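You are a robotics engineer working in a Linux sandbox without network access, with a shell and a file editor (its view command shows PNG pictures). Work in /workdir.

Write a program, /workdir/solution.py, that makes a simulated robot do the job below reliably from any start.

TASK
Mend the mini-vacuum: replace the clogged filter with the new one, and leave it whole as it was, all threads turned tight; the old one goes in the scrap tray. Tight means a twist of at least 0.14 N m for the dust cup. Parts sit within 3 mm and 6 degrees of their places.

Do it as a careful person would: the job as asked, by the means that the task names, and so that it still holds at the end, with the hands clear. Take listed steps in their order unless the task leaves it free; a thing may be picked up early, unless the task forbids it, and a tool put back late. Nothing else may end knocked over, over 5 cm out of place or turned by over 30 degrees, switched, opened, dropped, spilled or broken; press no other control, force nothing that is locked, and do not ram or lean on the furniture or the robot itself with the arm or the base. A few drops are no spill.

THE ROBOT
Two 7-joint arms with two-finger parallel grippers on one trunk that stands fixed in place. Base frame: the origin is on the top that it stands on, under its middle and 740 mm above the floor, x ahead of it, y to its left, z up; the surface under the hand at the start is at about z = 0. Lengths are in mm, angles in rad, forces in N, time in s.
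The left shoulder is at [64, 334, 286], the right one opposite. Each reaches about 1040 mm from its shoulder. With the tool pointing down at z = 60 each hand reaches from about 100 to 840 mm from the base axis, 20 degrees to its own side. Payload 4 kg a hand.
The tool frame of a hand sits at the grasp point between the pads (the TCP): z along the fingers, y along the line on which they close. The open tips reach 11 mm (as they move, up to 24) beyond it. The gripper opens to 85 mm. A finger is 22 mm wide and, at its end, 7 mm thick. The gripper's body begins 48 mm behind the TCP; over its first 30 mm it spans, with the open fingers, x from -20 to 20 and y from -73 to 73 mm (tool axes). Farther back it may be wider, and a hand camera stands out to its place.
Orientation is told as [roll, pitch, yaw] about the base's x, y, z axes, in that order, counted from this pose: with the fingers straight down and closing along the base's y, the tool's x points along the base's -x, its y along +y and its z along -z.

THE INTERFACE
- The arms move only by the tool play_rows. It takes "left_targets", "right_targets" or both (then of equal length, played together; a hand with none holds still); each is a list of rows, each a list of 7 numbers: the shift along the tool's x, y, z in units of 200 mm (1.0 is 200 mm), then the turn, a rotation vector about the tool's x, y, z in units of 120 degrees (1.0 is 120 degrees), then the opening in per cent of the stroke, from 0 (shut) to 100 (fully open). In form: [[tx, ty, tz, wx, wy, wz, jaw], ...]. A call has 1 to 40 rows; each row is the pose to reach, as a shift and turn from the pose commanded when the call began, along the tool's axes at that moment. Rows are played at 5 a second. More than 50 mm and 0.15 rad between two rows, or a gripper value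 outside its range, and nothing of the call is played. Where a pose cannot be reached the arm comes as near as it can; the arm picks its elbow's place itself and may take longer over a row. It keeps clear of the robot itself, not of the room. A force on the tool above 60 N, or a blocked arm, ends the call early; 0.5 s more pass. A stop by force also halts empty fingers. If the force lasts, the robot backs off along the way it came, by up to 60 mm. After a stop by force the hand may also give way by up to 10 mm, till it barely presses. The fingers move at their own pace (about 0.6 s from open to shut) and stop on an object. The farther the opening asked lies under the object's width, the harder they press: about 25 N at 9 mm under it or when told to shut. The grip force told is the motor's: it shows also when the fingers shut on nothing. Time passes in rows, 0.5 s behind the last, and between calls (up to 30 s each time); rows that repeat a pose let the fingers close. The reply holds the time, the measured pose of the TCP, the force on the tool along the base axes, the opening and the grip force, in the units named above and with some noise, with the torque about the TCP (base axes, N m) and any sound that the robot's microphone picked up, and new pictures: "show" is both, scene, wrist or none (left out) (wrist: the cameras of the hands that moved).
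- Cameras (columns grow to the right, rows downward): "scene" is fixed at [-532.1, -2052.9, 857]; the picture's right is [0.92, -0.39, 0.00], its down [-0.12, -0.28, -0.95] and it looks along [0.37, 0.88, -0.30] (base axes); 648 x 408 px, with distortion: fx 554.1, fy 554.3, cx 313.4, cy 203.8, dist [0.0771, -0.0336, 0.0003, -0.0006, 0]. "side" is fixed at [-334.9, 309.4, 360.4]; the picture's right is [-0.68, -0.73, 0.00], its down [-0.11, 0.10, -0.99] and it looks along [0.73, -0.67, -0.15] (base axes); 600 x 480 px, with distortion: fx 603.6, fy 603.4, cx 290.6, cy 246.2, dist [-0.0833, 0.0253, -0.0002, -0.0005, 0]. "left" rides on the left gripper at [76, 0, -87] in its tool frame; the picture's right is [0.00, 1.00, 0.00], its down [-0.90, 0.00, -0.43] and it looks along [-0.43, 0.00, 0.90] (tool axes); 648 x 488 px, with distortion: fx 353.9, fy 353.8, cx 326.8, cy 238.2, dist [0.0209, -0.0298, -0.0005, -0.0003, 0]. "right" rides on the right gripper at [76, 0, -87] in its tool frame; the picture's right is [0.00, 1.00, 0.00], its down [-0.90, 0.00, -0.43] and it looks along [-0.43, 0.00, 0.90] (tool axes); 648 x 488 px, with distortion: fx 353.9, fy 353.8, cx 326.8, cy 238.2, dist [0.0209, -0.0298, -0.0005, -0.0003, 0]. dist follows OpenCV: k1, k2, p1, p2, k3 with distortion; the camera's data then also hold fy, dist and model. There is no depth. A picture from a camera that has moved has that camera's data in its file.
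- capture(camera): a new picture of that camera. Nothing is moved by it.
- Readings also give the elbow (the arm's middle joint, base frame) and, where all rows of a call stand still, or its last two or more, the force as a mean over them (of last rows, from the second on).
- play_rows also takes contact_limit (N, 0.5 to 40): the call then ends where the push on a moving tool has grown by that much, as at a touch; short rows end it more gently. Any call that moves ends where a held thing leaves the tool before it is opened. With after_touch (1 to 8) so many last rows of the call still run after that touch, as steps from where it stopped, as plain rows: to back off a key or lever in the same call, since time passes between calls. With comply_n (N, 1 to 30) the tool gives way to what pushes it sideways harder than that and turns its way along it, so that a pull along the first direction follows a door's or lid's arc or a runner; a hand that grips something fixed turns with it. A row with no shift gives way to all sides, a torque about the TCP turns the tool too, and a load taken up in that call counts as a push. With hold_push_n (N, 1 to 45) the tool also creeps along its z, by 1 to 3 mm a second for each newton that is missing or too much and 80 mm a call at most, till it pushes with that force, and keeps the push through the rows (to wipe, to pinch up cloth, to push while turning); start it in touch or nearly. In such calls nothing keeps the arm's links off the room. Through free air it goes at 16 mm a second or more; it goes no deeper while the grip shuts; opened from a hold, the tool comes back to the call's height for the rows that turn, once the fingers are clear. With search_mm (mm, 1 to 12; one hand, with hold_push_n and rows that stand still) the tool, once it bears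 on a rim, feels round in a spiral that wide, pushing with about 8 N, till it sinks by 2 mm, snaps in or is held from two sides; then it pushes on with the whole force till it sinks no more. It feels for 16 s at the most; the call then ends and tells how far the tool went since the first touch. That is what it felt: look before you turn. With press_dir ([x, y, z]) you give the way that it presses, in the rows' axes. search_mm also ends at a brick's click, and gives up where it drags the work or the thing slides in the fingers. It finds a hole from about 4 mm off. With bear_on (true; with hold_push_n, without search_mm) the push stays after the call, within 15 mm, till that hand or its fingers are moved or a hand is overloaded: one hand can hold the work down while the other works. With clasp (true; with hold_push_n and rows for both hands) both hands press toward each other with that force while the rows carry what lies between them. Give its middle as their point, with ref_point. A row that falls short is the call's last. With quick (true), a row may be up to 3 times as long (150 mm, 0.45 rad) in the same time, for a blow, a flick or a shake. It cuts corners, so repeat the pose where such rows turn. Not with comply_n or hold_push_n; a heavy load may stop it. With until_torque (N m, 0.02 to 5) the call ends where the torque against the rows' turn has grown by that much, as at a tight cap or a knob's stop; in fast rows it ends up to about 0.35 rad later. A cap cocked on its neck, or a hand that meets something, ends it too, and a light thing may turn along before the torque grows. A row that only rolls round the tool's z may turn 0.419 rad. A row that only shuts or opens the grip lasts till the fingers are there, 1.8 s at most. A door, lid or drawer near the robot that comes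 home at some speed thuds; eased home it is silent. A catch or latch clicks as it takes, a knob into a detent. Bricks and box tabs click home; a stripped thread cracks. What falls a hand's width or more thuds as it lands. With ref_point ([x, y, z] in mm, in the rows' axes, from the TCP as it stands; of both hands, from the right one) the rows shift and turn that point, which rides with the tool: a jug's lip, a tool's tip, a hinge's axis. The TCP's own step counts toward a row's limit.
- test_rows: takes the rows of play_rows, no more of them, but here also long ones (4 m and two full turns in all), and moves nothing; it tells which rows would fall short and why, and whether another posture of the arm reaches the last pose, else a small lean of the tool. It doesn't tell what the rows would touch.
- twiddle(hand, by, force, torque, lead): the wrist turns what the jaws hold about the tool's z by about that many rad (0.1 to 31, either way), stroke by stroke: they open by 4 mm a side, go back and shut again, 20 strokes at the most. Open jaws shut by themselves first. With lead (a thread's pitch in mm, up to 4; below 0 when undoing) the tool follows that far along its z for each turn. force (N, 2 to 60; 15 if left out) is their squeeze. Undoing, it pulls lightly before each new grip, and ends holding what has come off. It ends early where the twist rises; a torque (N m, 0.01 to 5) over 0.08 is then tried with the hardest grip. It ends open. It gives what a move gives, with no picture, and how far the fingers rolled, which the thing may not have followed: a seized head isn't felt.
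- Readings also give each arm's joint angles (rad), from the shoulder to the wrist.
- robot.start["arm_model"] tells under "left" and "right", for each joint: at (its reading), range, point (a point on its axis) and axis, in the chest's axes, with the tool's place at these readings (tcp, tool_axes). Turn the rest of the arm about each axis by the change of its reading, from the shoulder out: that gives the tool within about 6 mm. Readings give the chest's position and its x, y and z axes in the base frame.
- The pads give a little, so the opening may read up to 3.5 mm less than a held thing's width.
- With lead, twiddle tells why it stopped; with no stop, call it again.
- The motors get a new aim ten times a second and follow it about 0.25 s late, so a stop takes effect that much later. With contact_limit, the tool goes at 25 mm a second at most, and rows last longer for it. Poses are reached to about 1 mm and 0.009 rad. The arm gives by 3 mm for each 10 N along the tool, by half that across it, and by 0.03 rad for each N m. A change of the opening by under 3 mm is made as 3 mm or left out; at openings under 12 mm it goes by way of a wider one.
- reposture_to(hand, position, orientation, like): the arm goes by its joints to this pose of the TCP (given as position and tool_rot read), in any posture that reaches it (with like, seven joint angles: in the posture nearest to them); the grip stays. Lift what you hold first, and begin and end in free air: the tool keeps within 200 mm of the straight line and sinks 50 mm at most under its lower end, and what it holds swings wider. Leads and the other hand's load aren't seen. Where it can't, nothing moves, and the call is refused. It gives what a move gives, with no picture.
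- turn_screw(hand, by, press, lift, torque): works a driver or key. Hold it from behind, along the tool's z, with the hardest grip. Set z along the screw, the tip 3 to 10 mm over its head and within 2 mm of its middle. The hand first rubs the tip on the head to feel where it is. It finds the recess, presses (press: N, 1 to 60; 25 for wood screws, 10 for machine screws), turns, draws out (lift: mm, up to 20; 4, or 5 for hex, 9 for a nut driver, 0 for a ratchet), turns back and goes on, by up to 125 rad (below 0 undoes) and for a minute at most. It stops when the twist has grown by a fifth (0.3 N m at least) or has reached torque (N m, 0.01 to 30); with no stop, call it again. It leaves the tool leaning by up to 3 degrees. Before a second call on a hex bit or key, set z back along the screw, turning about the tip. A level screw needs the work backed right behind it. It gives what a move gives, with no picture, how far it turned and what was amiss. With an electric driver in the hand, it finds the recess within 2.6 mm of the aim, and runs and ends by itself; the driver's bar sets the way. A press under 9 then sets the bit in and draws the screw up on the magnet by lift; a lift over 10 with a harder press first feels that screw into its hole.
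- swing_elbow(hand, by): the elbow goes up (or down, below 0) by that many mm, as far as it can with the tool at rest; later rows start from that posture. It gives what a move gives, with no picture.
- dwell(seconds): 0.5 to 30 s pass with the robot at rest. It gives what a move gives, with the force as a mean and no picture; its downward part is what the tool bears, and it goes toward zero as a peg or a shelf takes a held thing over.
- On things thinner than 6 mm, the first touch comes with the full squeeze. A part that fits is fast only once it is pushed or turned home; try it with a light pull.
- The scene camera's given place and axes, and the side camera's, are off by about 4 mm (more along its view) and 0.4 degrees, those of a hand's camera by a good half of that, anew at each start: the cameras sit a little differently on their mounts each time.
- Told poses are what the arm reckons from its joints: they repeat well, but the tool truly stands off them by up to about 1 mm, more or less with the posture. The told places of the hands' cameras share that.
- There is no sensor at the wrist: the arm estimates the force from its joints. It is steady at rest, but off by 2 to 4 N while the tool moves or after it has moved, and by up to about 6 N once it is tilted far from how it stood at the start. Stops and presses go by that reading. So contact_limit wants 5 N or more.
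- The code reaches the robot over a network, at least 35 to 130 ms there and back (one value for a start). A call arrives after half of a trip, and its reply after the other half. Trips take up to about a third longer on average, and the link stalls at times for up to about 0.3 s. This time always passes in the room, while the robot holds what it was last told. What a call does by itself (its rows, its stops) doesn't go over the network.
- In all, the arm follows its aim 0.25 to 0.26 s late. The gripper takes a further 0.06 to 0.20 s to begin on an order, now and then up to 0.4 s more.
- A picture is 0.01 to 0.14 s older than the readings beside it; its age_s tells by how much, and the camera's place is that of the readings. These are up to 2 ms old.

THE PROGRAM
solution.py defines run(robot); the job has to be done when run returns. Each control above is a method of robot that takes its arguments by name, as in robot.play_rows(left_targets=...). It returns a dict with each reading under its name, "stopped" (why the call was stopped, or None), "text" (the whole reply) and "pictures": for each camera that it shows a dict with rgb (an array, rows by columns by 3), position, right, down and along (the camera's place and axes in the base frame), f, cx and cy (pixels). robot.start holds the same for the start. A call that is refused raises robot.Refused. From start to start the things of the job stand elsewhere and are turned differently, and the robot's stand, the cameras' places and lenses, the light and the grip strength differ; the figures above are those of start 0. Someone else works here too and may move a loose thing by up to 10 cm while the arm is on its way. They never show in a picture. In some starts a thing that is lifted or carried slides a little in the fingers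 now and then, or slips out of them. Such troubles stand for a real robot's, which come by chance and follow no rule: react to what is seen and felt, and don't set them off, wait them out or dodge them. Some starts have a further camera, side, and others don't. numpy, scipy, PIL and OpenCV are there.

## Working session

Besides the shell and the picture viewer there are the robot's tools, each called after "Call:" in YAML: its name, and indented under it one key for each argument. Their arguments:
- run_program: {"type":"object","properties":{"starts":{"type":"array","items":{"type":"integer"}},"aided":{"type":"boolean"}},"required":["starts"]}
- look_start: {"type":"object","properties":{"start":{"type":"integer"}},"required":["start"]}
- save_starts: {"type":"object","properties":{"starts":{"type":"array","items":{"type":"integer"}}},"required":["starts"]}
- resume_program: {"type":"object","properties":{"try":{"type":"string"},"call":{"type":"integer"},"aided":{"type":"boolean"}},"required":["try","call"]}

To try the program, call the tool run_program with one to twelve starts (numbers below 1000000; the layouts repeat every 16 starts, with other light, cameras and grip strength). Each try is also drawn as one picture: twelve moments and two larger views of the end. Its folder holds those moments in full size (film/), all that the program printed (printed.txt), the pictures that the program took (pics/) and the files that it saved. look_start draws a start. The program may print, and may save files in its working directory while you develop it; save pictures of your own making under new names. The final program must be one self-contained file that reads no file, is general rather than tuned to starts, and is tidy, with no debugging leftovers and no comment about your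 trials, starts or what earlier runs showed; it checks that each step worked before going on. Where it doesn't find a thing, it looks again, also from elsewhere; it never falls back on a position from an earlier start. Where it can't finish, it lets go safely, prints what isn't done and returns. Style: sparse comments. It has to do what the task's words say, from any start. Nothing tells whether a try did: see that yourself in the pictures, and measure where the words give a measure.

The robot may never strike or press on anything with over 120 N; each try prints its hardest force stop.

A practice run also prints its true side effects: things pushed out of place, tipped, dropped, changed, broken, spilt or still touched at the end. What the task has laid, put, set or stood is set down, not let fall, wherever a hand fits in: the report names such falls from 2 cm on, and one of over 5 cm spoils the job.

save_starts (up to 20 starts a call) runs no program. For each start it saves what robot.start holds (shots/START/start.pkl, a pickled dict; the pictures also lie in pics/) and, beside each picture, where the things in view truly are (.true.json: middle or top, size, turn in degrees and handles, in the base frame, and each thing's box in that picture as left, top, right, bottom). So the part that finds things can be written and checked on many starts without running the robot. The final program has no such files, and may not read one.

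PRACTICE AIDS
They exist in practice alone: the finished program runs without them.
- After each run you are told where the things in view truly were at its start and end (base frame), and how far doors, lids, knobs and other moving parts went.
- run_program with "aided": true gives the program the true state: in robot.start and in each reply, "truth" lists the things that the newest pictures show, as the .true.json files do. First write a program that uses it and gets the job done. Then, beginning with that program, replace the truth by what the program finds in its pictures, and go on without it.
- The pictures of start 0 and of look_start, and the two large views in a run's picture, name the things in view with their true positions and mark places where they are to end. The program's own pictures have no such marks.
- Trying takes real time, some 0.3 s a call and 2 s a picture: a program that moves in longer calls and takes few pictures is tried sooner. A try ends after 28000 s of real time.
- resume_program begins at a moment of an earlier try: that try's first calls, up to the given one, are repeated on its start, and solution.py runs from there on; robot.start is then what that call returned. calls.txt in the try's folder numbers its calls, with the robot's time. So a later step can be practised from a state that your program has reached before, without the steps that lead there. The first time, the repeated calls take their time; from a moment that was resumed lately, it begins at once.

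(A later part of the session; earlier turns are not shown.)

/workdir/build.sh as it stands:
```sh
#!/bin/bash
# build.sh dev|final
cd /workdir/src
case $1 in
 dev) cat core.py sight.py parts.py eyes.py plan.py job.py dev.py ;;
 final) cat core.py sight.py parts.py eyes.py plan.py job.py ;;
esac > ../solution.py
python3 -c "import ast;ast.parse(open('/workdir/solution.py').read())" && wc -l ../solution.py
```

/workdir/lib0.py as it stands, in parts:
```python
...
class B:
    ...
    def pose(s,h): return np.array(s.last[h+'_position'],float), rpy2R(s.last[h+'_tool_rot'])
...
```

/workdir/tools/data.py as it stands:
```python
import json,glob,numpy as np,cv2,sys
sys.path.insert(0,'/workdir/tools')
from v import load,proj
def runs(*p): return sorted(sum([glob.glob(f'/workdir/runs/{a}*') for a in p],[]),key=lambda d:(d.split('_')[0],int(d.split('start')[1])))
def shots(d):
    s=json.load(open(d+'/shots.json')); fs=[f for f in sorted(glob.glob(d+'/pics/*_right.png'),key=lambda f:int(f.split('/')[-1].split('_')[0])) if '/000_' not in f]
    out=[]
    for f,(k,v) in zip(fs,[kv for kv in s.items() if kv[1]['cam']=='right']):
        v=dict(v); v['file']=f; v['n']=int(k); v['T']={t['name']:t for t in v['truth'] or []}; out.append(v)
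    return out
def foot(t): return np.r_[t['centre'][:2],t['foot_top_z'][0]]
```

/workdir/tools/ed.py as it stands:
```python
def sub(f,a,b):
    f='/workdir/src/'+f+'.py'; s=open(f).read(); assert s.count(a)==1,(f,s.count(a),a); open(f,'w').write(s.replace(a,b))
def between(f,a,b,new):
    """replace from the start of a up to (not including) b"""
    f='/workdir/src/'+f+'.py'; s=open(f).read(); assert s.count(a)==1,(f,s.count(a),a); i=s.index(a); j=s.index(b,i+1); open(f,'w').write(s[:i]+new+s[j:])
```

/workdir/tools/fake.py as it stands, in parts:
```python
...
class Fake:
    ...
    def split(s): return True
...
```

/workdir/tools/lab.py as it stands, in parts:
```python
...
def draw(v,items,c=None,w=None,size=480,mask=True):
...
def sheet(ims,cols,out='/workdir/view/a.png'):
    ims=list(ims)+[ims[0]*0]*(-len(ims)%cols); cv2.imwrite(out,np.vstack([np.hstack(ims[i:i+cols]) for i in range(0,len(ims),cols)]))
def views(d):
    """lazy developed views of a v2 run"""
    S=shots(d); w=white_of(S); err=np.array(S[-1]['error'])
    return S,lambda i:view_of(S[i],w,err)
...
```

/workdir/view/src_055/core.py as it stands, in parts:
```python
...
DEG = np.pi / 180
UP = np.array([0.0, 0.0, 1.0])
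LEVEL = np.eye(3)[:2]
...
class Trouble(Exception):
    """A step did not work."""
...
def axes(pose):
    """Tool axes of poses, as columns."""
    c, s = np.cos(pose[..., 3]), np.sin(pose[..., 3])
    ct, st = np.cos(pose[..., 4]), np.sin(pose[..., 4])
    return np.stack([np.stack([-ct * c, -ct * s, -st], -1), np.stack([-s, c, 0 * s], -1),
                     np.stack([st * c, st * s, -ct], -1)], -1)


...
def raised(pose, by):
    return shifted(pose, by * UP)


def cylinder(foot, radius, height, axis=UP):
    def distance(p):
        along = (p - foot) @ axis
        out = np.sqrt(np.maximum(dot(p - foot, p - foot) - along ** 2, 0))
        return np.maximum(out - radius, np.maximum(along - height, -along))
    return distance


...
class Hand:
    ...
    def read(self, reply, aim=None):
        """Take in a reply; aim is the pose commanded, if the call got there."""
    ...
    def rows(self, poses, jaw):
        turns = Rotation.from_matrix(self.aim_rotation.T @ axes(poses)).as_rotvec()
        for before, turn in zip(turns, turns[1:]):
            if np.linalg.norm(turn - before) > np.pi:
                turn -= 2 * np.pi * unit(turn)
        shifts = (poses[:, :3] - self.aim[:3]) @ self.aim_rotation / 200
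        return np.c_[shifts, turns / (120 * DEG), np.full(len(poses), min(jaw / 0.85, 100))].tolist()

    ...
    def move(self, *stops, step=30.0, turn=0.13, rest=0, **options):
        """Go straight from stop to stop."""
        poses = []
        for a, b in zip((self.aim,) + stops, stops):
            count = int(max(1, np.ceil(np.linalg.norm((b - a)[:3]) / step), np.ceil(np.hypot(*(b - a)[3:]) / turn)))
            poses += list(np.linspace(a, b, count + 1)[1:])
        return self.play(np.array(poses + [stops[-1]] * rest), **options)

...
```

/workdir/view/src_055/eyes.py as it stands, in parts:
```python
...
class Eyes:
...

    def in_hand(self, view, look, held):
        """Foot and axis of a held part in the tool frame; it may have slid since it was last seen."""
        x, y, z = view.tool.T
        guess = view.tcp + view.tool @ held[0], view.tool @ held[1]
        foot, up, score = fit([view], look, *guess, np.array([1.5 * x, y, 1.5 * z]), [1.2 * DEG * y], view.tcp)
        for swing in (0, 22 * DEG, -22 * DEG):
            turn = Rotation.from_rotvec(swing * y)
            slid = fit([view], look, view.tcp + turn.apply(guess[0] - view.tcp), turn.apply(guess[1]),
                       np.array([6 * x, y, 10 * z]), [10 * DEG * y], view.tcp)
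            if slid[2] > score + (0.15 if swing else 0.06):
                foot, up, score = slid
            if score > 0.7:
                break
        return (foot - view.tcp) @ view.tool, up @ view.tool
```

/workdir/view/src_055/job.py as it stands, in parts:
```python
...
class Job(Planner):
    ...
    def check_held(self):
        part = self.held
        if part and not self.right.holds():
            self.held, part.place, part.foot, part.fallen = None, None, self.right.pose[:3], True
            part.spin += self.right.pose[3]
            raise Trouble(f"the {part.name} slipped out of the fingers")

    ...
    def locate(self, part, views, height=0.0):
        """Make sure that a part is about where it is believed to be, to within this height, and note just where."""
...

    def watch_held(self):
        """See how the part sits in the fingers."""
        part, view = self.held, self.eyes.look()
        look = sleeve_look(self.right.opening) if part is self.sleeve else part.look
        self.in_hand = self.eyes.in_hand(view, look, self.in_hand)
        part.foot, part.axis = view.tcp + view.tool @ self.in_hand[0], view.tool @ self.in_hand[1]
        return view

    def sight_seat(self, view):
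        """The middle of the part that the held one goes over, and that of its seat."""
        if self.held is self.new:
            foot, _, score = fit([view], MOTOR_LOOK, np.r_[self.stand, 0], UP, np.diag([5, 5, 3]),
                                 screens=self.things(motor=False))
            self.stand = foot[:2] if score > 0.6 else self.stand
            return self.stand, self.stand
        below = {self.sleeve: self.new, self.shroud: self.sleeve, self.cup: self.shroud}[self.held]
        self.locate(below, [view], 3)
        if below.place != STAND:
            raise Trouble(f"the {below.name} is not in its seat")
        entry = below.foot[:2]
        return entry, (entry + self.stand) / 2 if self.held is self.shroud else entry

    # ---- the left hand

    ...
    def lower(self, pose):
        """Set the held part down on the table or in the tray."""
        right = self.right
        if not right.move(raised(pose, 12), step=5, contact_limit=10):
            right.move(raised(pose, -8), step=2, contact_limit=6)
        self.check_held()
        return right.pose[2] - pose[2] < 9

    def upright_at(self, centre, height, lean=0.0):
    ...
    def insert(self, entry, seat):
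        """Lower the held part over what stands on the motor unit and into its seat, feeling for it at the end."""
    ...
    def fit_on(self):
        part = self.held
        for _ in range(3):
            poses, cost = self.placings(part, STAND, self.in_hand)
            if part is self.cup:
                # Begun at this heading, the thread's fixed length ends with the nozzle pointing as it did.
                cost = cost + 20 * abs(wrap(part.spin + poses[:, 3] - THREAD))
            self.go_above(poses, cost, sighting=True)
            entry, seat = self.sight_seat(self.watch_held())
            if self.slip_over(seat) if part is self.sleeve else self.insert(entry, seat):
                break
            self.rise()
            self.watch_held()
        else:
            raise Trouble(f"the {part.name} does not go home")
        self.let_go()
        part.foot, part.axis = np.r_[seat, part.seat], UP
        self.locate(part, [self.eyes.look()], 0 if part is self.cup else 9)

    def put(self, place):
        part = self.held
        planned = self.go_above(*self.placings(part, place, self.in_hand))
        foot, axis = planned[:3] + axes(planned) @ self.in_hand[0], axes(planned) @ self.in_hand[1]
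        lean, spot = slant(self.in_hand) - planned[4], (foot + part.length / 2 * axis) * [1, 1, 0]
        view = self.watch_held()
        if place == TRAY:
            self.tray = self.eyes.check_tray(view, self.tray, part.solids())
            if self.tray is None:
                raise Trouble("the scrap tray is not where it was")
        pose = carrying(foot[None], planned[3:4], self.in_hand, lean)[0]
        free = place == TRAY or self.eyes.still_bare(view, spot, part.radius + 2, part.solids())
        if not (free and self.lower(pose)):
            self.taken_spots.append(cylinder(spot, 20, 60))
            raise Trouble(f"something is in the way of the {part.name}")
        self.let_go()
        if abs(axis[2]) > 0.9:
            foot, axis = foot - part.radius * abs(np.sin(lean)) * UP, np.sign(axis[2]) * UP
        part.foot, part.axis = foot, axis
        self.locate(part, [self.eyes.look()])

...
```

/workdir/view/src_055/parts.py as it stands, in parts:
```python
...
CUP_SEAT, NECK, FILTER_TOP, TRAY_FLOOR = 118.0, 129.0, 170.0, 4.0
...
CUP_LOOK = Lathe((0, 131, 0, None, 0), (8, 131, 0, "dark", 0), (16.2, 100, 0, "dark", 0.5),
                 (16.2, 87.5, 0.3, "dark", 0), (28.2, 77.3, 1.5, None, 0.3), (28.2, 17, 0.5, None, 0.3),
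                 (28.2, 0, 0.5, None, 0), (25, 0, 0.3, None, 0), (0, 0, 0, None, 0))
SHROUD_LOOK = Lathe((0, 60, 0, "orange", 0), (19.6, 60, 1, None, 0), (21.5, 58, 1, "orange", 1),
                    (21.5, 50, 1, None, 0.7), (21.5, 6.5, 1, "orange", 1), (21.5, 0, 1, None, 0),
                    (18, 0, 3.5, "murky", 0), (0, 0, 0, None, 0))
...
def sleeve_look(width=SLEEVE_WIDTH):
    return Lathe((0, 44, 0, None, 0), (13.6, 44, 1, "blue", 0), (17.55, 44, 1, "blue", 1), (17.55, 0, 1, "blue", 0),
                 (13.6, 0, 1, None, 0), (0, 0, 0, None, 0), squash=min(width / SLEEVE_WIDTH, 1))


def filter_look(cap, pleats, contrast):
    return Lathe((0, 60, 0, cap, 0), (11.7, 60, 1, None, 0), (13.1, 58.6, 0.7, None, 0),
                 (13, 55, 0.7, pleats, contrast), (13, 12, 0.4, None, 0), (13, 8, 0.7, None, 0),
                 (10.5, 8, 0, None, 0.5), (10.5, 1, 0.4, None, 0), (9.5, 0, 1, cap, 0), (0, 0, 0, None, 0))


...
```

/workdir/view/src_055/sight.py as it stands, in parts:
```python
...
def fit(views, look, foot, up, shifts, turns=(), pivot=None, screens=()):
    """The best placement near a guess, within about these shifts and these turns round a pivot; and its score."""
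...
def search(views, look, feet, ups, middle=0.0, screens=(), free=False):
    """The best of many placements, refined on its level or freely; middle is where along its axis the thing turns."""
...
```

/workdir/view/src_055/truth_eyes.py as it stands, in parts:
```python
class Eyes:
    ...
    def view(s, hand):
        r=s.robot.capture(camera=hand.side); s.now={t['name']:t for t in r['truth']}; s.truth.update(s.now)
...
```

```bash
cd /workdir && sed -n 1,60p tools/lab.py | cut -c1-200; ls runs/056_start615/pics | head -30 | tr '\n' ' '; sed -n 85,100p runs/056_start615/log.txt | cut -c1-180
```

```text
"""offline vision bench"""
import sys,types,time; sys.path.insert(0,'/workdir/tools')
from data import *
def src(*names): return ''.join(open(f'/workdir/src/{n}.py').read() for n in names)
m=types.ModuleType('sol'); sys.modules['sol']=m; G=m.__dict__
import os
exec(compile(src('core','sight','parts','eyes','plan','job'),'sol','exec'),G)
globals().update({k:v for k,v in G.items() if not k.startswith('__')})
np.set_printoptions(precision=2,suppress=True,linewidth=200)
def mount_of(d):
    if os.path.exists(d+'/mount.json'): return tuple(np.array(x) for x in json.load(open(d+'/mount.json')))
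    s=shots(d)[0]; p=load(s['file']); r=s['reply']; R=Rotation.from_euler('xyz',r['right_tool_rot']).as_matrix()@DOWNWARD
    return np.array([75.7,0,-86.5]),R.T@camera_axes(p)
_m={}
def view_of(s,white=None,mount=None):
    d=s['file'].split('/pics')[0]
    if d not in _m: _m[d]=mount_of(d)
    v=View(load(s['file']),_m[d],np.array(s['reply']['right_position']),s['reply']['right_opening'])
    if mount is not None: v.correct(mount)
    if white is not None: v.develop(white)
    return v
def white_of(S): return table_colour([load(s['file']) for s in S[:4]])
def draw(v,items,c=None,w=None,size=480,mask=True):
    im=(255*(v.picture['rgb'][:,:,::-1]/255.)**.65).astype(np.uint8).copy()
    if mask: im[(cv2.dilate(v.clear,np.ones((3,3)))-v.clear)>0]=(255,0,255)
    if c is None: o=np.zeros(2); k=1
    else:
        u=v.project(np.asarray(c,float)).round().astype(int); u=np.clip(u,0,[647,487]); im=cv2.copyMakeBorder(im,300,300,300,300,0)[u[1]+300-w:u[1]+300+w,u[0]+300-w:u[0]+300+w]; k=size/(2*w); o=u-w-.5
        im=cv2.resize(im,(size,size),interpolation=cv2.INTER_CUBIC)
    for look,f,a in items:
        P,T,W=look.edges(np.array([f],float),np.array([a],float),v.eye)
        for p,x in zip((v.project(P[0])-o)*k-.5,W[0]):
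            if x>.1: cv2.circle(im,tuple((p*16).round().astype(int)),20 if k>1.5 else 10,(0,255,0),-1,cv2.LINE_AA,4)
    return im
def sheet(ims,cols,out='/workdir/view/a.png'):
    ims=list(ims)+[ims[0]*0]*(-len(ims)%cols); cv2.imwrite(out,np.vstack([np.hstack(ims[i:i+cols]) for i in range(0,len(ims),cols)]))
def views(d):
    """lazy developed views of a v2 run"""
    S=shots(d); w=white_of(S); err=np.array(S[-1]['error'])
    return S,lambda i:view_of(S[i],w,err)
def marks(d,pat):
    """picture numbers that precede log lines matching pat"""
    import re; n=None; out=[]
    for l in open(d+'/log.txt'):
        m=re.search(r'PIC#(\d+)',l)
        if m: n=int(m[1])
        elif re.search(pat,l): out.append((n,l.strip()))
    return out
000_left.json 000_left.png 000_right.json 000_right.png 000_scene.json 000_scene.png 000_side.json 000_side.png 013_right.json 013_right.png 016_right.json 016_right.png 020_right.json 020_right.png 023_right.json 023_right.png 027_right.json 027_right.png 031_right.json 031_right.png 034_right.json 034_right.png 044_right.json 044_right.png 046_right.json 046_right.png 060_right.json 060_right.png 064_right.json 064_right.png 80 t169 R  travel<go_above p[378.3 -209.9 142.7] r[-0.00 0.42 -0.94] F[-0.3 2.0 -0.8] o42.0 ff27.6 q7 1.7
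81 PIC#17 watch_held<put 
   held mesh shroud 0.36 0.49 0.71 in[-5.1 0.3 78.3] slant-2.2 hand at[362.2 -187.5 69.2] ax[0.22 -0.30 0.93]
82 t173 R  lower<put p[372.7 -202.2 90.6] r[0.00 0.04 -0.94] F[-2.2 1.1 -1.1] o42.0 ff27.2 q7 1.2
83 t175 R  lower<put p[372.4 -201.8 77.9] r[0.00 0.04 -0.94] F[0.0 0.9 0.0] o42.0 ff27.1 q7 1.2 stopped in row 9 (right hand): TOUCH
   lower True off -0.3 0.5 -0.6
84 t177 R  grip<let_go p[372.4 -201.8 77.8] r[0.00 0.04 -0.94] F[0.2 0.8 -0.3] o60.9 ff0.1 q7 1.2
85 t178 R  rise<let_go p[373.1 -202.1 142.8] r[0.00 0.04 -0.94] F[0.0 0.7 -1.6] o60.9 ff0.1 q7 1.4
86 PIC#18 put<set_aside 
   locate mesh shroud 0.78 table at[373.5 -203.4 0.0]
88 t184 R  travel<unwind p[290.7 -248.7 380.2] r[-0.00 -0.00 -2.81] F[-0.4 2.0 -1.0] o52.7 ff0.0 q7 0.3
89 t188 R reposture_to reposture<unwind p[289.5 -249.9 380.0] r[0.00 0.01 -2.81] F[-1.2 0.4 -1.8] o52.7 ff0.1 q7 0.0
91 t190 R  travel<go_above p[280.1 -300.7 240.5] r[-0.00 -0.36 -3.03] F[-0.4 2.0 0.1] o52.7 ff0.1 q7 0.0
92 PIC#19 approach<grasp 
   locate foam sleeve 0.84 stand at[281.0 -300.3 118.0]
93 t193 R  approach<grasp p[281.2 -300.3 198.8] r[-0.00 -0.35 -3.04] F[-1.3 0.9 0.3] o52.7 ff0.0 q7 -0.0
```

```bash
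cd /workdir && cat > /tmp/v1.py <<'E'
import sys; sys.path.insert(0,'/workdir/tools')
from lab import *
ims=[]
for d,idx in (('runs/056_start615',(15,16,17)),('runs/056_start622',(10,11,12))):
    S,V=views('/workdir/'+d)
    for i in idx: ims.append(cv2.resize(draw(V(i),[],mask=False),(486,366)))
sheet(ims,3)
E
python3 /tmp/v1.py
```

```text
(no output)
```

View /workdir/view/a.png

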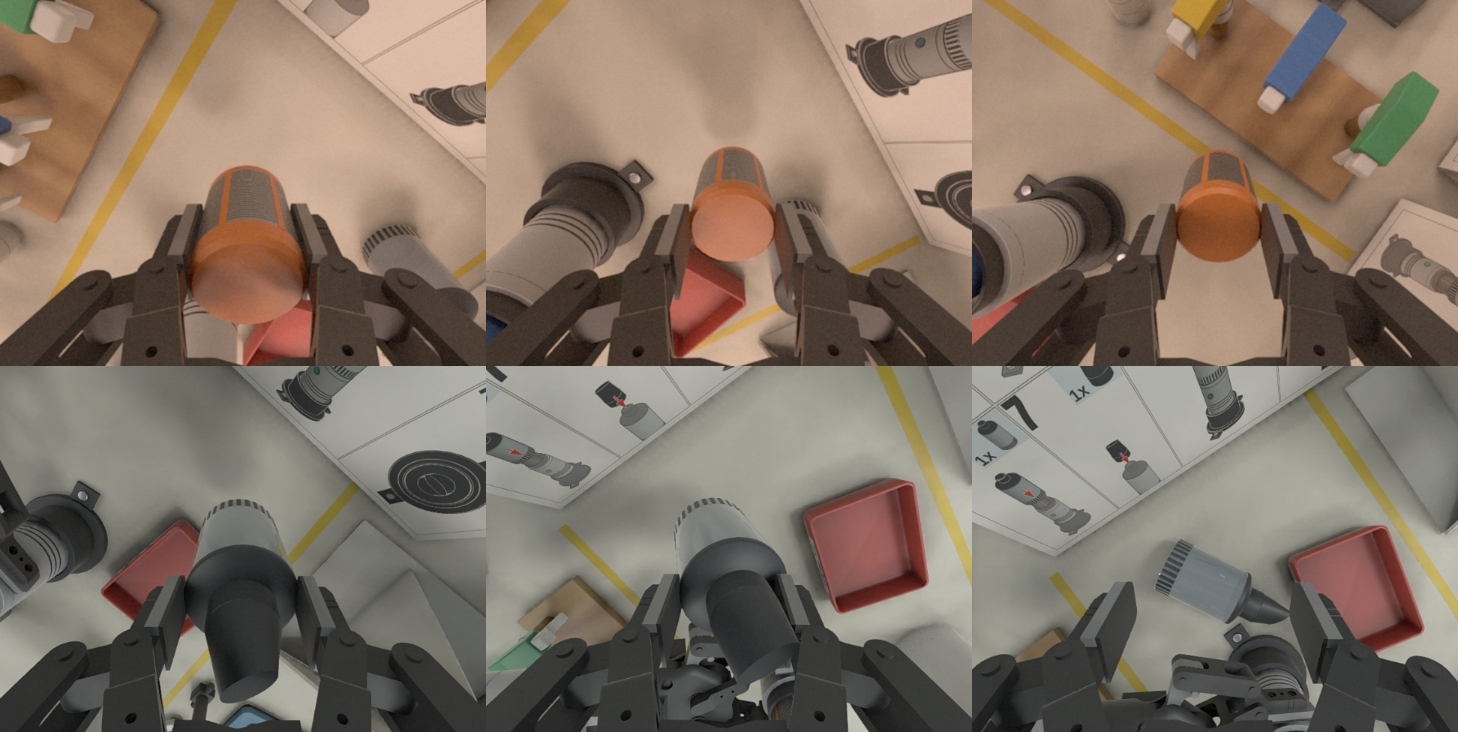

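```bash
cd /workdir && sed -n 196,213p runs/056_start617/log.txt | cut -c1-190; cat > /tmp/v1.py <<'E'
import sys; sys.path.insert(0,'/workdir/tools')
from lab import *
ims=[]
for d,idx in (('runs/056_start617',(42,43,44)),):
    S,V=views('/workdir/'+d)
    for i in idx: ims.append(cv2.resize(draw(V(i),[],mask=False),(486,366)))
sheet(ims,3)
E
python3 /tmp/v1.py
```

```text
   locate foam sleeve 0.81 stand at[230.5 -199.2 118.0]
   seat 0.81 230.0 -199.2 0.6 0.0
170 t294 R  insert<fit_on p[230.9 -198.9 244.0] r[-0.00 -0.18 -2.51] F[-0.3 -2.7 -2.1] o42.0 ff41.8 q7 -0.0
171 t296 R  insert<fit_on p[231.1 -198.8 225.0] r[-0.00 -0.18 -2.51] F[-1.0 -2.2 -1.3] o42.0 ff41.6 q7 -0.0
172 t299 R  insert<fit_on p[231.1 -199.2 195.4] r[-0.00 -0.18 -2.51] F[-0.9 -1.7 -0.3] o42.0 ff41.8 q7 -0.0 stopped in row 13 (right hand): TOUCH
173 t317 R  insert<fit_on p[236.4 -200.2 185.9] r[-0.01 -0.19 -2.50] F[-2.6 1.8 7.8] o42.0 ff42.2 q7 -0.0 the right tool went since the first touch: [5.2, -1.5, -5.0]
174 t328 R  insert<fit_on p[241.0 -196.4 169.1] r[0.03 -0.21 -2.54] F[-1.8 -1.9 0.6] o42.0 ff41.8 q7 -0.1 the right tool went since the first touch: [4.1, 3.9, -16.8] stopped in row 2 (right
   insert mesh shroud False off 10.2 1.0 10.0
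175 t330 R  rise<fit_on p[240.6 -196.7 246.5] r[0.00 -0.21 -2.53] F[-0.1 -2.5 -1.2] o42.0 ff41.8 q7 -0.0
176 PIC#42 watch_held<fit_on 
   held mesh shroud 0.22 0.47 0.34 0.57 in[1.8 0.5 41.3] slant-3.0 hand at[235.2 -201.1 205.8] ax[0.21 0.15 0.97]
178 t334 R  travel<go_above p[207.6 -161.1 244.1] r[0.00 0.05 2.10] F[-1.4 -1.6 -2.0] o42.0 ff42.0 q7 -1.9
179 PIC#43 watch_held<fit_on 
   held mesh shroud 0.56 0.56 0.56 0.65 in[1.9 0.2 41.2] slant-2.8 hand at[209.4 -164.5 203.0] ax[0.00 -0.00 1.00]
   locate foam sleeve 1.03 stand at[232.0 -201.1 118.0]
   seat 1.03 230.7 -200.2 1.3 -1.0
180 t336 R  insert<fit_on p[229.0 -196.5 243.5] r[0.00 0.05 2.09] F[-0.8 -0.5 -1.5] o42.0 ff42.3 q7 -1.7
181 t338 R  insert<fit_on p[230.0 -198.2 224.5] r[0.00 0.05 2.09] F[-0.8 -0.5 -0.8] o42.0 ff42.1 q7 -1.7
```

View /workdir/view/a.png

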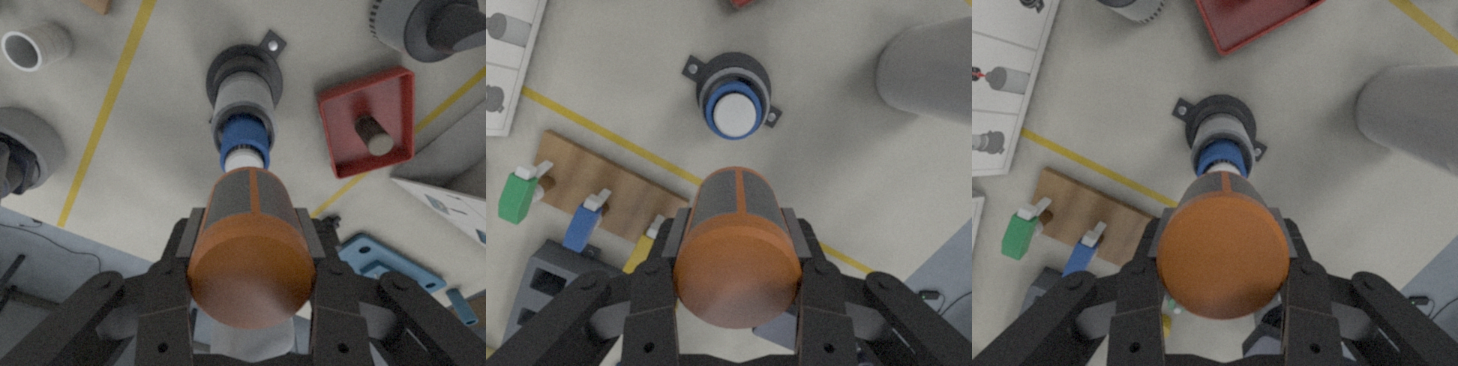

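```bash
cd /workdir && cat > /tmp/ins.py <<'E'
import re,glob,numpy as np
for f in sorted(glob.glob('runs/05[3-9]_*/log.txt')+glob.glob('runs/06*/log.txt')):
    L=open(f).read().split('\n')
    for i,l in enumerate(L):
        if l.startswith('   insert mesh'):
            j=i-1; rows=[]
            while 'insert<' in L[j] or 'trim<' in L[j]: rows.insert(0,L[j]); j-=1
            held=[x for x in L[j-4:j+1] if 'held' in x][-1]; seat=L[j]
            touch=[r for r in rows if 'TOUCH' in r]
            srch=[re.search(r'first touch: \[(.*?)\]',r) for r in rows]; srch=[np.array(eval(m[1])) for m in srch if m]
            if not rows: continue
            r=[float(x) for x in re.search(r'r\[(.*?)\]',rows[0])[1].split()]; yaw=r[2]
            z=float(re.search(r'p\[(.*?)\]',touch[0])[1].split()[2]) if touch else 0
            c,s=np.cos(yaw),np.sin(yaw)
            print(f[5:17].replace('_start',' '),l.split()[3][0],f'z{z:.0f}',re.search(r'in\[.*slant\S+',held)[0],'ff',re.search(r'ff(\d+)',rows[0])[1],' '.join(f'[{c*v[0]+s*v[1]:.1f} {-s*v[0]+c*v[1]:.1f} {v[2]:.0f}]' for v in srch))
E
python3 /tmp/ins.py | head -70
```

```text
053 540 T z160 in[-0.8 -0.0 42.4] slant0.2 ff 37 
053 541 T z160 in[20.3 -0.0 36.6] slant30.1 ff 26 
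053 542 T z205 in[-0.6 -0.0 44.1] slant0.2 ff 27 [2.7 1.0 -11]
053 543 T z203 in[0.3 0.0 42.2] slant-0.1 ff 25 [2.5 -0.3 -12]
053 544 T z160 in[-0.2 -0.1 41.7] slant-0.0 ff 30 
053 545 T z171 in[-0.4 0.5 42.3] slant-0.0 ff 34 [4.4 -0.6 -11]
053 546 T z204 in[-1.1 0.3 44.0] slant-0.1 ff 33 [2.5 2.5 -11]
053 547 T z203 in[0.6 0.2 41.5] slant0.2 ff 43 [1.5 0.3 -11]
053 548 T z203 in[0.5 0.2 41.1] slant0.3 ff 44 [1.3 1.4 -11]
053 549 T z202 in[0.0 -0.1 40.9] slant0.1 ff 27 [1.9 1.9 -1]
053 550 T z203 in[-0.9 -0.2 43.4] slant0.1 ff 26 [0.7 0.3 -1]
053 551 T z160 in[-0.4 -0.1 41.7] slant0.3 ff 29 
054 547 T z197 in[0.2 0.2 42.1] slant0.4 ff 44 [3.0 0.3 -11]
054 552 T z171 in[-0.6 0.0 41.7] slant0.3 ff 37 [2.2 -1.6 -11]
054 553 T z161 in[-0.4 0.1 42.2] slant0.1 ff 35 
054 554 T z171 in[-0.1 -0.1 42.6] slant0.1 ff 22 [2.4 -1.4 -11]
054 555 T z202 in[-0.8 0.2 43.3] slant0.0 ff 43 [0.0 0.1 0]
054 556 T z160 in[-0.1 0.2 41.6] slant-0.1 ff 34 
054 557 T z204 in[14.2 0.2 40.0] slant20.0 ff 26 [4.6 1.0 -11]
054 558 T z171 in[-0.4 0.2 41.8] slant0.1 ff 37 [1.4 0.5 -11]
054 559 T z202 in[0.2 0.3 41.4] slant-0.1 ff 28 [3.0 0.6 -11]
054 560 T z160 in[-0.8 0.1 43.4] slant-0.3 ff 40 
054 561 T z203 in[0.8 -0.1 40.9] slant0.4 ff 36 [2.3 -2.2 -11]
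054 562 T z172 in[-0.6 0.2 43.5] slant-0.3 ff 38 [1.4 0.8 -11]
055 557 T z160 in[13.8 0.2 41.0] slant19.7 ff 27 
055 600 T z203 in[-0.4 0.1 43.7] slant-0.0 ff 25 [0.8 -0.4 -11]
055 601 T z202 in[6.5 0.1 42.0] slant9.8 ff 33 [2.7 -1.1 -11]
055 602 F z203 in[-1.4 0.1 43.5] slant0.0 ff 27 [-1.2 -0.1 -30] [0.4 0.1 -0]
055 602 T z171 in[-2.1 -0.0 43.4] slant-1.2 ff 27 [5.0 -0.4 -11]
055 603 T z202 in[0.7 0.2 40.4] slant0.6 ff 31 [0.8 0.7 0]
055 604 T z202 in[-0.1 -0.1 41.2] slant-0.1 ff 22 [4.0 -2.2 -11]
055 605 T z171 in[14.3 -0.2 39.9] slant20.2 ff 38 [2.7 -1.3 -11]
055 606 T z197 in[-1.9 0.2 38.6] slant-1.5 ff 39 [2.8 -1.3 -11]
055 607 T z160 in[0.5 -0.2 41.5] slant0.2 ff 32 
055 608 T z160 in[-0.1 -0.4 42.1] slant0.1 ff 26 
055 609 T z202 in[0.0 0.2 42.1] slant0.0 ff 38 [3.5 -1.1 -11]
055 610 T z171 in[-0.4 -0.0 42.0] slant0.1 ff 33 [2.0 -1.1 -11]
056 611 T z160 in[-1.1 0.1 43.2] slant0.2 ff 34 
056 612 T z171 in[-0.1 -0.2 41.7] slant0.3 ff 26 [1.9 -1.2 -11]
056 613 T z204 in[-0.6 -0.2 43.5] slant-0.4 ff 29 [-0.5 0.5 -0]
056 614 T z160 in[0.8 -0.1 41.2] slant0.4 ff 36 
056 615 T z204 in[-0.8 0.5 42.5] slant0.1 ff 28 [3.9 1.1 -11]
056 616 T z202 in[0.6 -0.2 41.7] slant0.3 ff 36 [1.4 -2.1 -11]
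056 617 F z195 in[7.1 -0.3 40.5] slant10.3 ff 41 [-3.3 4.3 -5] [-5.6 -0.7 -17]
056 617 F z194 in[1.9 0.2 41.2] slant-2.8 ff 42 [1.5 3.1 -3] [-1.8 -4.3 -19]
056 617 T z204 in[6.4 -0.4 43.2] slant9.9 ff 42 [3.1 1.8 -11]
056 618 T z202 in[0.3 0.4 41.1] slant0.3 ff 28 [3.5 -0.6 -12]
056 619 T z204 in[-0.0 0.3 42.0] slant0.4 ff 39 [2.5 2.0 -11]
056 620 T z160 in[-0.3 0.3 41.9] slant0.1 ff 29 
056 621 T z158 in[17.0 -0.2 35.1] slant20.1 ff 31 
056 622 T z204 in[-0.5 0.0 42.9] slant-0.0 ff 30 [2.5 -1.1 -11]
```

```bash
cd /workdir; cat > /tmp/v2.py <<'E'
import sys; sys.path.insert(0,'/workdir/tools')
from lab import *
def in_hand(view, look, held, loose):
    x, y, z = view.tool.T
    guess = view.tcp + view.tool @ held[0], view.tool @ held[1]
    foot, up, score = fit([view], look, *guess, np.array([1.5 * x, y, 1.5 * z]), [1.2 * DEG * y], view.tcp)
    out=[score]
    turns=[10*DEG*y]+[12*DEG*x]*loose
    for swing, drop in ((0,0),(0,26),(22*DEG,0),(-22*DEG,0)):
        turn = Rotation.from_rotvec(swing * y)
        slid = fit([view], look, view.tcp + turn.apply(guess[0] - view.tcp)-drop*UP, turn.apply(guess[1]),
                   np.array([6 * x, (1+4*loose)*y, 10 * z]), turns, view.tcp)
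        out.append(slid[2])
        if slid[2] > score + (0.15 if swing or drop else 0.06):
            foot, up, score = slid
        if score > 0.7: break
    print(np.array(out),(foot - view.tcp) @ view.tool, up @ view.tool)
    return foot,up
ims=[]
S,V=views('/workdir/runs/056_start615')
for i in (15,16):
    v=V(i); f,u=in_hand(v,SHROUD_LOOK,(np.array([-1.1,.4,42.6]),np.array([0,0,-1.])),False); ims.append(draw(v,[(SHROUD_LOOK,f,u)],f+30*u,150,400))
S,V=views('/workdir/runs/056_start622')
for loose in (False,True):
    v=V(11); f,u=in_hand(v,CUP_LOOK,(np.array([-7.9,.4,96.5]),np.array([np.sin(3.9*DEG),0,-np.cos(3.9*DEG)])),loose); ims.append(draw(v,[(CUP_LOOK,f,u)],f+70*u,170,400))
sheet(ims,4)
E
python3 /tmp/v2.py
```

```text
[0.56 0.57 0.33 0.45 0.45] [-1.12  0.41 42.52] [-0.  0. -1.]
[0.1  0.24 0.59 0.08 0.39] [-2.42  0.44 77.76] [-0.  0. -1.]
[0.31 0.4  0.4  0.33 0.52] [-20.22   0.84 108.01] [ 0.15 -0.   -0.99]
[0.31 0.73] [ -7.63 -10.5  100.18] [ 0.08  0.18 -0.98]
```

View /workdir/view/a.png

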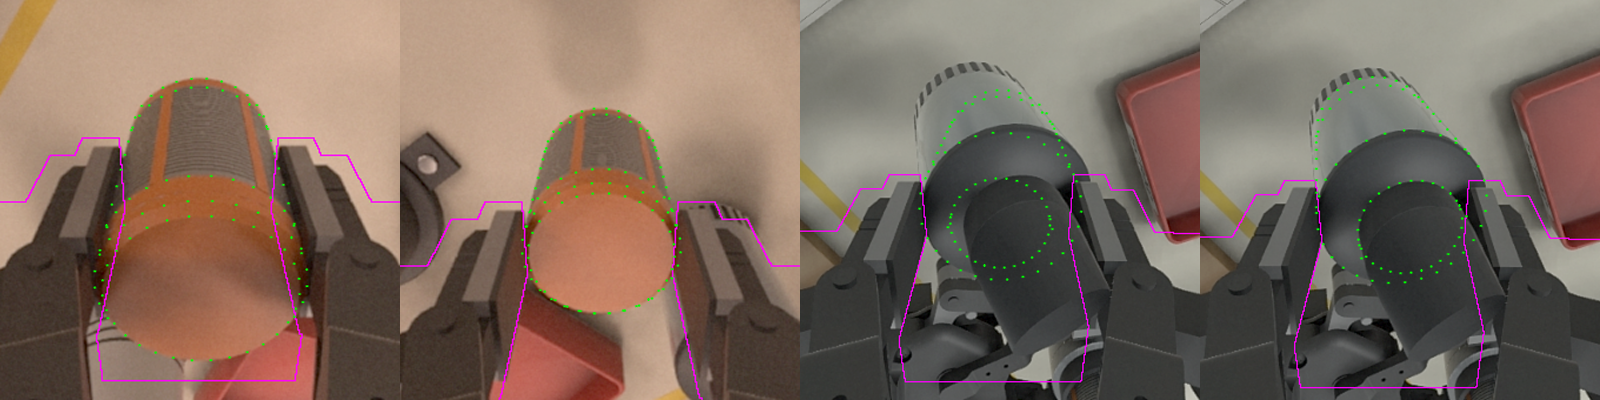

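```bash
cd /workdir && cat > /tmp/ins2.py <<'E'
import re,glob,numpy as np,sys
pat=sys.argv[1] if len(sys.argv)>1 else 'runs/05[3-6]_*/log.txt'
for name in ('new','mesh','dust'):
  n=0; S=[]; F=[]; offs=[]; zs=[]
  for f in sorted(glob.glob(pat)):
    L=open(f).read().split('\n')
    for i,l in enumerate(L):
        if l.startswith('   insert '+name):
            j=i-1; rows=[]
            while 'insert<' in L[j] or 'trim<' in L[j]: rows.insert(0,L[j]); j-=1
            if not rows: continue
            n+=1
            if 'False' in l: F.append(f[5:17])
            srch=[re.search(r'first touch: \[(.*?)\]',r) for r in rows]; srch=[np.array(eval(m[1])) for m in srch if m]
            yaw=[float(x) for x in re.search(r'r\[(.*?)\]',rows[0])[1].split()][2]
            c,s=np.cos(yaw),np.sin(yaw)
            touch=[r for r in rows if 'TOUCH' in r]
            zs.append(float(re.search(r'p\[(.*?)\]',touch[0])[1].split()[2]) if touch else 0)
            o=np.array([float(x) for x in l.split('off')[1].split()]); offs.append([c*o[0]+s*o[1],-s*o[0]+c*o[1],o[2]])
            if srch: v=srch[0]; S.append([c*v[0]+s*v[1],-s*v[0]+c*v[1],v[2]])
  S=np.array(S).reshape(-1,3); offs=np.array(offs)
  print(name,n,'searched',len(S),'mean',S.mean(0).round(1) if len(S) else '','pos',(S[:,0]>0).sum(),'fails',F,'final off',offs.mean(0).round(2),offs.std(0).round(2))
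  print('   first touch z',np.unique((np.array(zs)/10).round()*10,return_counts=True))
E
python3 /tmp/ins2.py
```

```text
new 48 searched 0 mean  pos 0 fails [] final off [-0.35  0.05 -0.  ] [0.33 0.31 0.72]
   first touch z (array([160.]), array([48]))
mesh 51 searched 37 mean [ 2.1  0.1 -9.7] pos 34 fails ['055_start602', '056_start617', '056_start617'] final off [ 0.06 -0.01  0.17] [1.82 1.1  2.36]
   first touch z (array([160., 170., 190., 200.]), array([14,  9,  1, 27]))
dust 47 searched 8 mean [-0.2 -0.1 -0.7] pos 3 fails ['053_start547'] final off [0.16 0.26 0.37] [0.48 0.46 1.39]
   first touch z (array([210., 220.]), array([43,  4]))
```

```bash
cd /workdir && cat > /tmp/ins3.py <<'E'
import re,glob,numpy as np,sys
C={}
for f in sorted(glob.glob(sys.argv[1] if len(sys.argv)>1 else 'runs/05[3-6]_*/log.txt')):
    L=open(f).read().split('\n')
    for i,l in enumerate(L):
        if l.startswith('   insert mesh') and 'True' in l:
            j=i-1; rows=[]
            while 'insert<' in L[j] or 'trim<' in L[j]: rows.insert(0,L[j]); j-=1
            yaw=[float(x) for x in re.search(r'r\[(.*?)\]',rows[0])[1].split()][2]
            c,s=np.cos(yaw),np.sin(yaw); R=np.array([[c,s],[-s,c]])
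            touch=[r for r in rows if 'TOUCH' in r]
            z=float(re.search(r'p\[(.*?)\]',touch[0])[1].split()[2]) if touch else 0
            o=R@np.array([float(x) for x in l.split('off')[1].split()][:2])
            v=[float(x) for x in L[j].split()[1:]]; seat=np.array(v[-4:-2]); ent=R@np.array(v[-2:])
            loc=[x for x in L[i:i+6] if 'locate mesh' in x]
            after=R@(np.array([float(x) for x in re.search(r'at\[(.*?)\]',loc[0])[1].split()][:2])-seat) if loc else [np.nan]*2
            C.setdefault(int(round(z/10)*10) if z<190 else 200,[]).append(np.r_[o,ent,after])
for k,v in sorted(C.items()): v=np.array(v); print(k,len(v),'final off, entry-seat, seen after - seat',np.nanmean(v,0).round(2),np.nanstd(v,0).round(2))
E
python3 /tmp/ins3.py
```

```text
160 14 final off, entry-seat, seen after - seat [-0.26 -0.05 -0.13 -0.01  0.03 -0.09] [0.31 0.25 0.35 0.21 0.38 0.22]
170 9 final off, entry-seat, seen after - seat [ 1.33 -0.63 -0.87 -0.09  1.46 -0.66] [0.58 0.56 0.2  0.33 0.76 0.39]
200 25 final off, entry-seat, seen after - seat [ 0.41  0.08 -0.74 -0.12  0.98  0.1 ] [1.22 1.01 0.33 0.27 0.9  0.83]
```

```bash
cd /workdir && cat > /tmp/ins4.py <<'E'
import re,glob,numpy as np,sys
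A={}
for f in sorted(glob.glob('runs/04[0678]_*/log.txt')+glob.glob('runs/05[01]_*/log.txt')):
    L=open(f).read().split('\n')
    for i,l in enumerate(L):
        if l.startswith('   seat') and 'locate' in L[i-1] and 'err[' in L[i-1] and 'held' in L[i-2]:
            m=[x for x in L[i+1:i+3] if 'r[' in x and ' R ' in x]
            if not m: continue
            yaw=[float(x) for x in re.search(r' r\[(.*?)\]',m[0])[1].split()][2]
            c,s=np.cos(yaw),np.sin(yaw); R=np.array([[c,s],[-s,c]])
            e=np.array([float(x) for x in re.search(r'err\[(.*?)\]',L[i-1])[1].split()])
            h=re.search(r'err\[(.*?)\]',L[i-2]); h=np.array([float(x) for x in h[1].split()]) if h else np.zeros(3)*np.nan
            t=float(L[i-1].split(' t')[-1])
            A.setdefault(' '.join(L[i-1].split()[1:3]),[]).append(np.r_[R@e[:2],R@h[:2],t])
for k,v in A.items(): v=np.array(v); print(k,len(v),'below err, held err, tilt: median',np.nanmedian(v,0).round(2),'iqr',(np.nanpercentile(v,75,0)-np.nanpercentile(v,25,0)).round(2))
E
python3 /tmp/ins4.py
```

```text
new filter 59 below err, held err, tilt: median [-0.41 -0.07 -0.1  -0.04  0.  ] iqr [0.79 0.64 0.89 0.59 0.  ]
foam sleeve 49 below err, held err, tilt: median [-1.35 -0.1   0.04 -0.    0.  ] iqr [0.65 0.45 0.78 0.58 0.  ]
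mesh shroud 47 below err, held err, tilt: median [-0.71  0.03 -0.05 -0.    0.  ] iqr [0.89 0.83 0.96 0.59 0.  ]
```

```bash
cd /workdir && cat > /tmp/v3.py <<'E'
import sys; sys.path.insert(0,'/workdir/tools')
from lab import *
import re,glob
from multiprocessing import Pool
LOOKS={'new filter':(filter_look("white","pale",0.7),110,30),'foam sleeve':(sleeve_look(),118,22),'mesh shroud':(SHROUD_LOOK,118,30)}
def one(d):
    out=[]
    try: S,V=views(d)
    except Exception as e: return out
    L=open(d+'/log.txt').read().split('\n'); n=None
    for i,l in enumerate(L):
        m=re.search(r'PIC#(\d+)',l)
        if m: n=int(m[1])
        if l.startswith('   seat') and 'locate' in L[i-1] and 'err[' in L[i-1] and 'stand' in L[i-1]:
            name=' '.join(L[i-1].split()[1:3]); look,seat,h=LOOKS[name]
            at=np.array([float(x) for x in re.search(r'at\[(.*?)\]',L[i-1])[1].split()]); e=np.array([float(x) for x in re.search(r'err\[(.*?)\]',L[i-1])[1].split()])
            if abs(e[2])>1 or np.hypot(*e[:2])>5: continue
            true=at-e; v=V(n); R=np.array([-v.tool[:2,0]/np.hypot(*v.tool[:2,0]),v.tool[:2,1]])
            scr=[cylinder(np.r_[true[:2],0],24,NECK),cylinder(np.r_[true[:2],0],28,118)]
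            a=fit([v],look,at,UP,np.diag([6,6,3]),[],at+h*UP,scr); b=fit([v],look,at,UP,6*LEVEL,[],at+h*UP,scr)
            out.append((name,np.r_[R@(a[0]-true)[:2],(a[0]-true)[2],R@(b[0]-true)[:2]]))
    return out
if __name__=='__main__':
    A={}
    for o in Pool(8).map(one,sorted(glob.glob('/workdir/runs/04[0678]_*')+glob.glob('/workdir/runs/05[01]_*'))):
        for k,v in o: A.setdefault(k,[]).append(v)
    for k,v in A.items(): v=np.array(v); print(k,len(v),'free xyz | fixed xy: mean',v.mean(0),'std',v.std(0))
E
OMP_NUM_THREADS=1 timeout 550 python3 /tmp/v3.py 2>&1 | tail
```

```text
new filter 59 free xyz | fixed xy: mean [-0.34  0.01  1.08 -0.16 -0.  ] std [0.59 0.4  0.93 0.55 0.4 ]
foam sleeve 49 free xyz | fixed xy: mean [-1.09 -0.1   1.96 -0.59 -0.09] std [0.79 0.45 0.91 0.7  0.46]
mesh shroud 46 free xyz | fixed xy: mean [-0.65  0.05  0.37 -0.63  0.04] std [0.67 0.63 1.17 0.67 0.63]
```

```bash
cd /workdir && cat > /tmp/e1.py <<'E'
import sys; sys.path.insert(0,'/workdir/tools')
from ed import sub
sub('eyes','''    def in_hand(self, view, look, held):
        """Foot and axis of a held part in the tool frame; it may have slid since it was last seen."""
''','''    def in_hand(self, view, look, held, wedged):
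        """Foot and axis of a held part in the tool frame; it may have slid since it was last seen, and one that is
        only wedged between the fingers may lean toward one of them."""
''')
sub('eyes','''        for swing in (0, 22 * DEG, -22 * DEG):
            turn = Rotation.from_rotvec(swing * y)
            slid = fit([view], look, view.tcp + turn.apply(guess[0] - view.tcp), turn.apply(guess[1]),
                       np.array([6 * x, y, 10 * z]), [10 * DEG * y], view.tcp)
            if slid[2] > score + (0.15 if swing else 0.06):
''','''        shifts, turns = np.array([6 * x, (5 if wedged else 1) * y, 10 * z]), [10 * DEG * y] + [12 * DEG * x] * wedged
        for swing, drop in ((0, 0), (0, 26), (22 * DEG, 0), (-22 * DEG, 0)):
            turn = Rotation.from_rotvec(swing * y)
            slid = fit([view], look, view.tcp + turn.apply(guess[0] - view.tcp) - drop * UP, turn.apply(guess[1]),
                       shifts, turns, view.tcp)
            if slid[2] > score + (0.15 if swing or drop else 0.06):
''')
sub('job','''    def watch_held(self):
        """See how the part sits in the fingers."""
        part, view = self.held, self.eyes.look()
        look = sleeve_look(self.right.opening) if part is self.sleeve else part.look
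        self.in_hand = self.eyes.in_hand(view, look, self.in_hand)
''','''    def wedged(self):
        """Whether the cup has slid so far that the fingers have left its wall."""
        return self.held is self.cup and self.right.opening < 2 * self.cup.radius - 4

    def watch_held(self):
        """See how the part sits in the fingers."""
        part, view = self.held, self.eyes.look()
        look = sleeve_look(self.right.opening) if part is self.sleeve else part.look
        self.in_hand = self.eyes.in_hand(view, look, self.in_hand, self.wedged())
''')
sub('job','''            raise Trouble(f"the {below.name} is not in its seat")
        entry = below.foot[:2]
        return entry, (entry + self.stand) / 2 if self.held is self.shroud else entry
''','''            raise Trouble(f"the {below.name} is not in its seat")
        # With the height settled, one view tells the place better.
        self.locate(below, [view])
        return below.foot[:2], self.stand if self.held is self.shroud else below.foot[:2]
''')
sub('job','''        """Set the held part down on the table or in the tray."""
        right = self.right
        if not right.move(raised(pose, 12), step=5, contact_limit=10):
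            right.move(raised(pose, -8), step=2, contact_limit=6)
        self.check_held()
        return right.pose[2] - pose[2] < 9
''','''        """Set the held part down on the table or in the tray. It touches early if it has slid, or on an obstacle."""
        right, rest = self.right, pose[2] + axes(pose)[2] @ self.in_hand[0]
        if not right.move(raised(pose, 12), step=5, contact_limit=10):
            right.move(raised(pose, -8), step=2, contact_limit=6)
        self.check_held()
        if right.pose[2] - pose[2] < 9:
            return True
        self.watch_held()
        return self.held.foot[2] - rest < 9
''')
sub('job','''            entry, seat = self.sight_seat(self.watch_held())
''','''            entry, seat = self.sight_seat(self.watch_held())
            if self.wedged():
                raise Trouble("the dust cup hangs askew in the fingers")
''')
sub('job','''foot - part.radius * abs(np.sin(lean)) * UP''','''foot - part.radius * np.hypot(*axis[:2]) * UP''')
E
python3 /tmp/e1.py; awk 'length>120 {print FILENAME": "FNR}' src/{core,sight,parts,eyes,plan,job}.py; grep -n "in_hand" tools/fake.py tools/drops.py | head -5; grep -h "rise<lift\|rise<unscrew\|travel<go_above" runs/05[3-6]_*/log.txt | grep -o " o5[0-7]\.[0-9] ff[2-5]" | cut -c3-4 | sort | uniq -c
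```

```text
tools/drops.py:8:        if s.held: d=f"held {s.held.name[:3]} slant {np.degrees(G['slant'](s.in_hand)):.0f} T{np.isfinite(s.placings(s.held,'table',s.in_hand)[1]).sum()} F{np.isfinite(s.placings(s.held,'flat',s.in_hand)[1]).sum()}"
    156 55
     50 56
```

```bash
cd /workdir && (timeout 300 python3 tools/fake.py 0 2>&1 | tail -3 | cut -c1-200); ./build.sh dev
```

```text
0 [230.0, -200.0] 5s T347  t:dus66 p:dus12 t:dus63 p:dus(136,-44)144 t:mes-144 p:mes(122,82)-108 t:foa-144 p:foa(-60,96)-90 t:clo-144/10 p:clo(44,-144)168/10 t:new(-86,-163)162/40 p:new-144/40 t:foa(-
1845 ../solution.py
```

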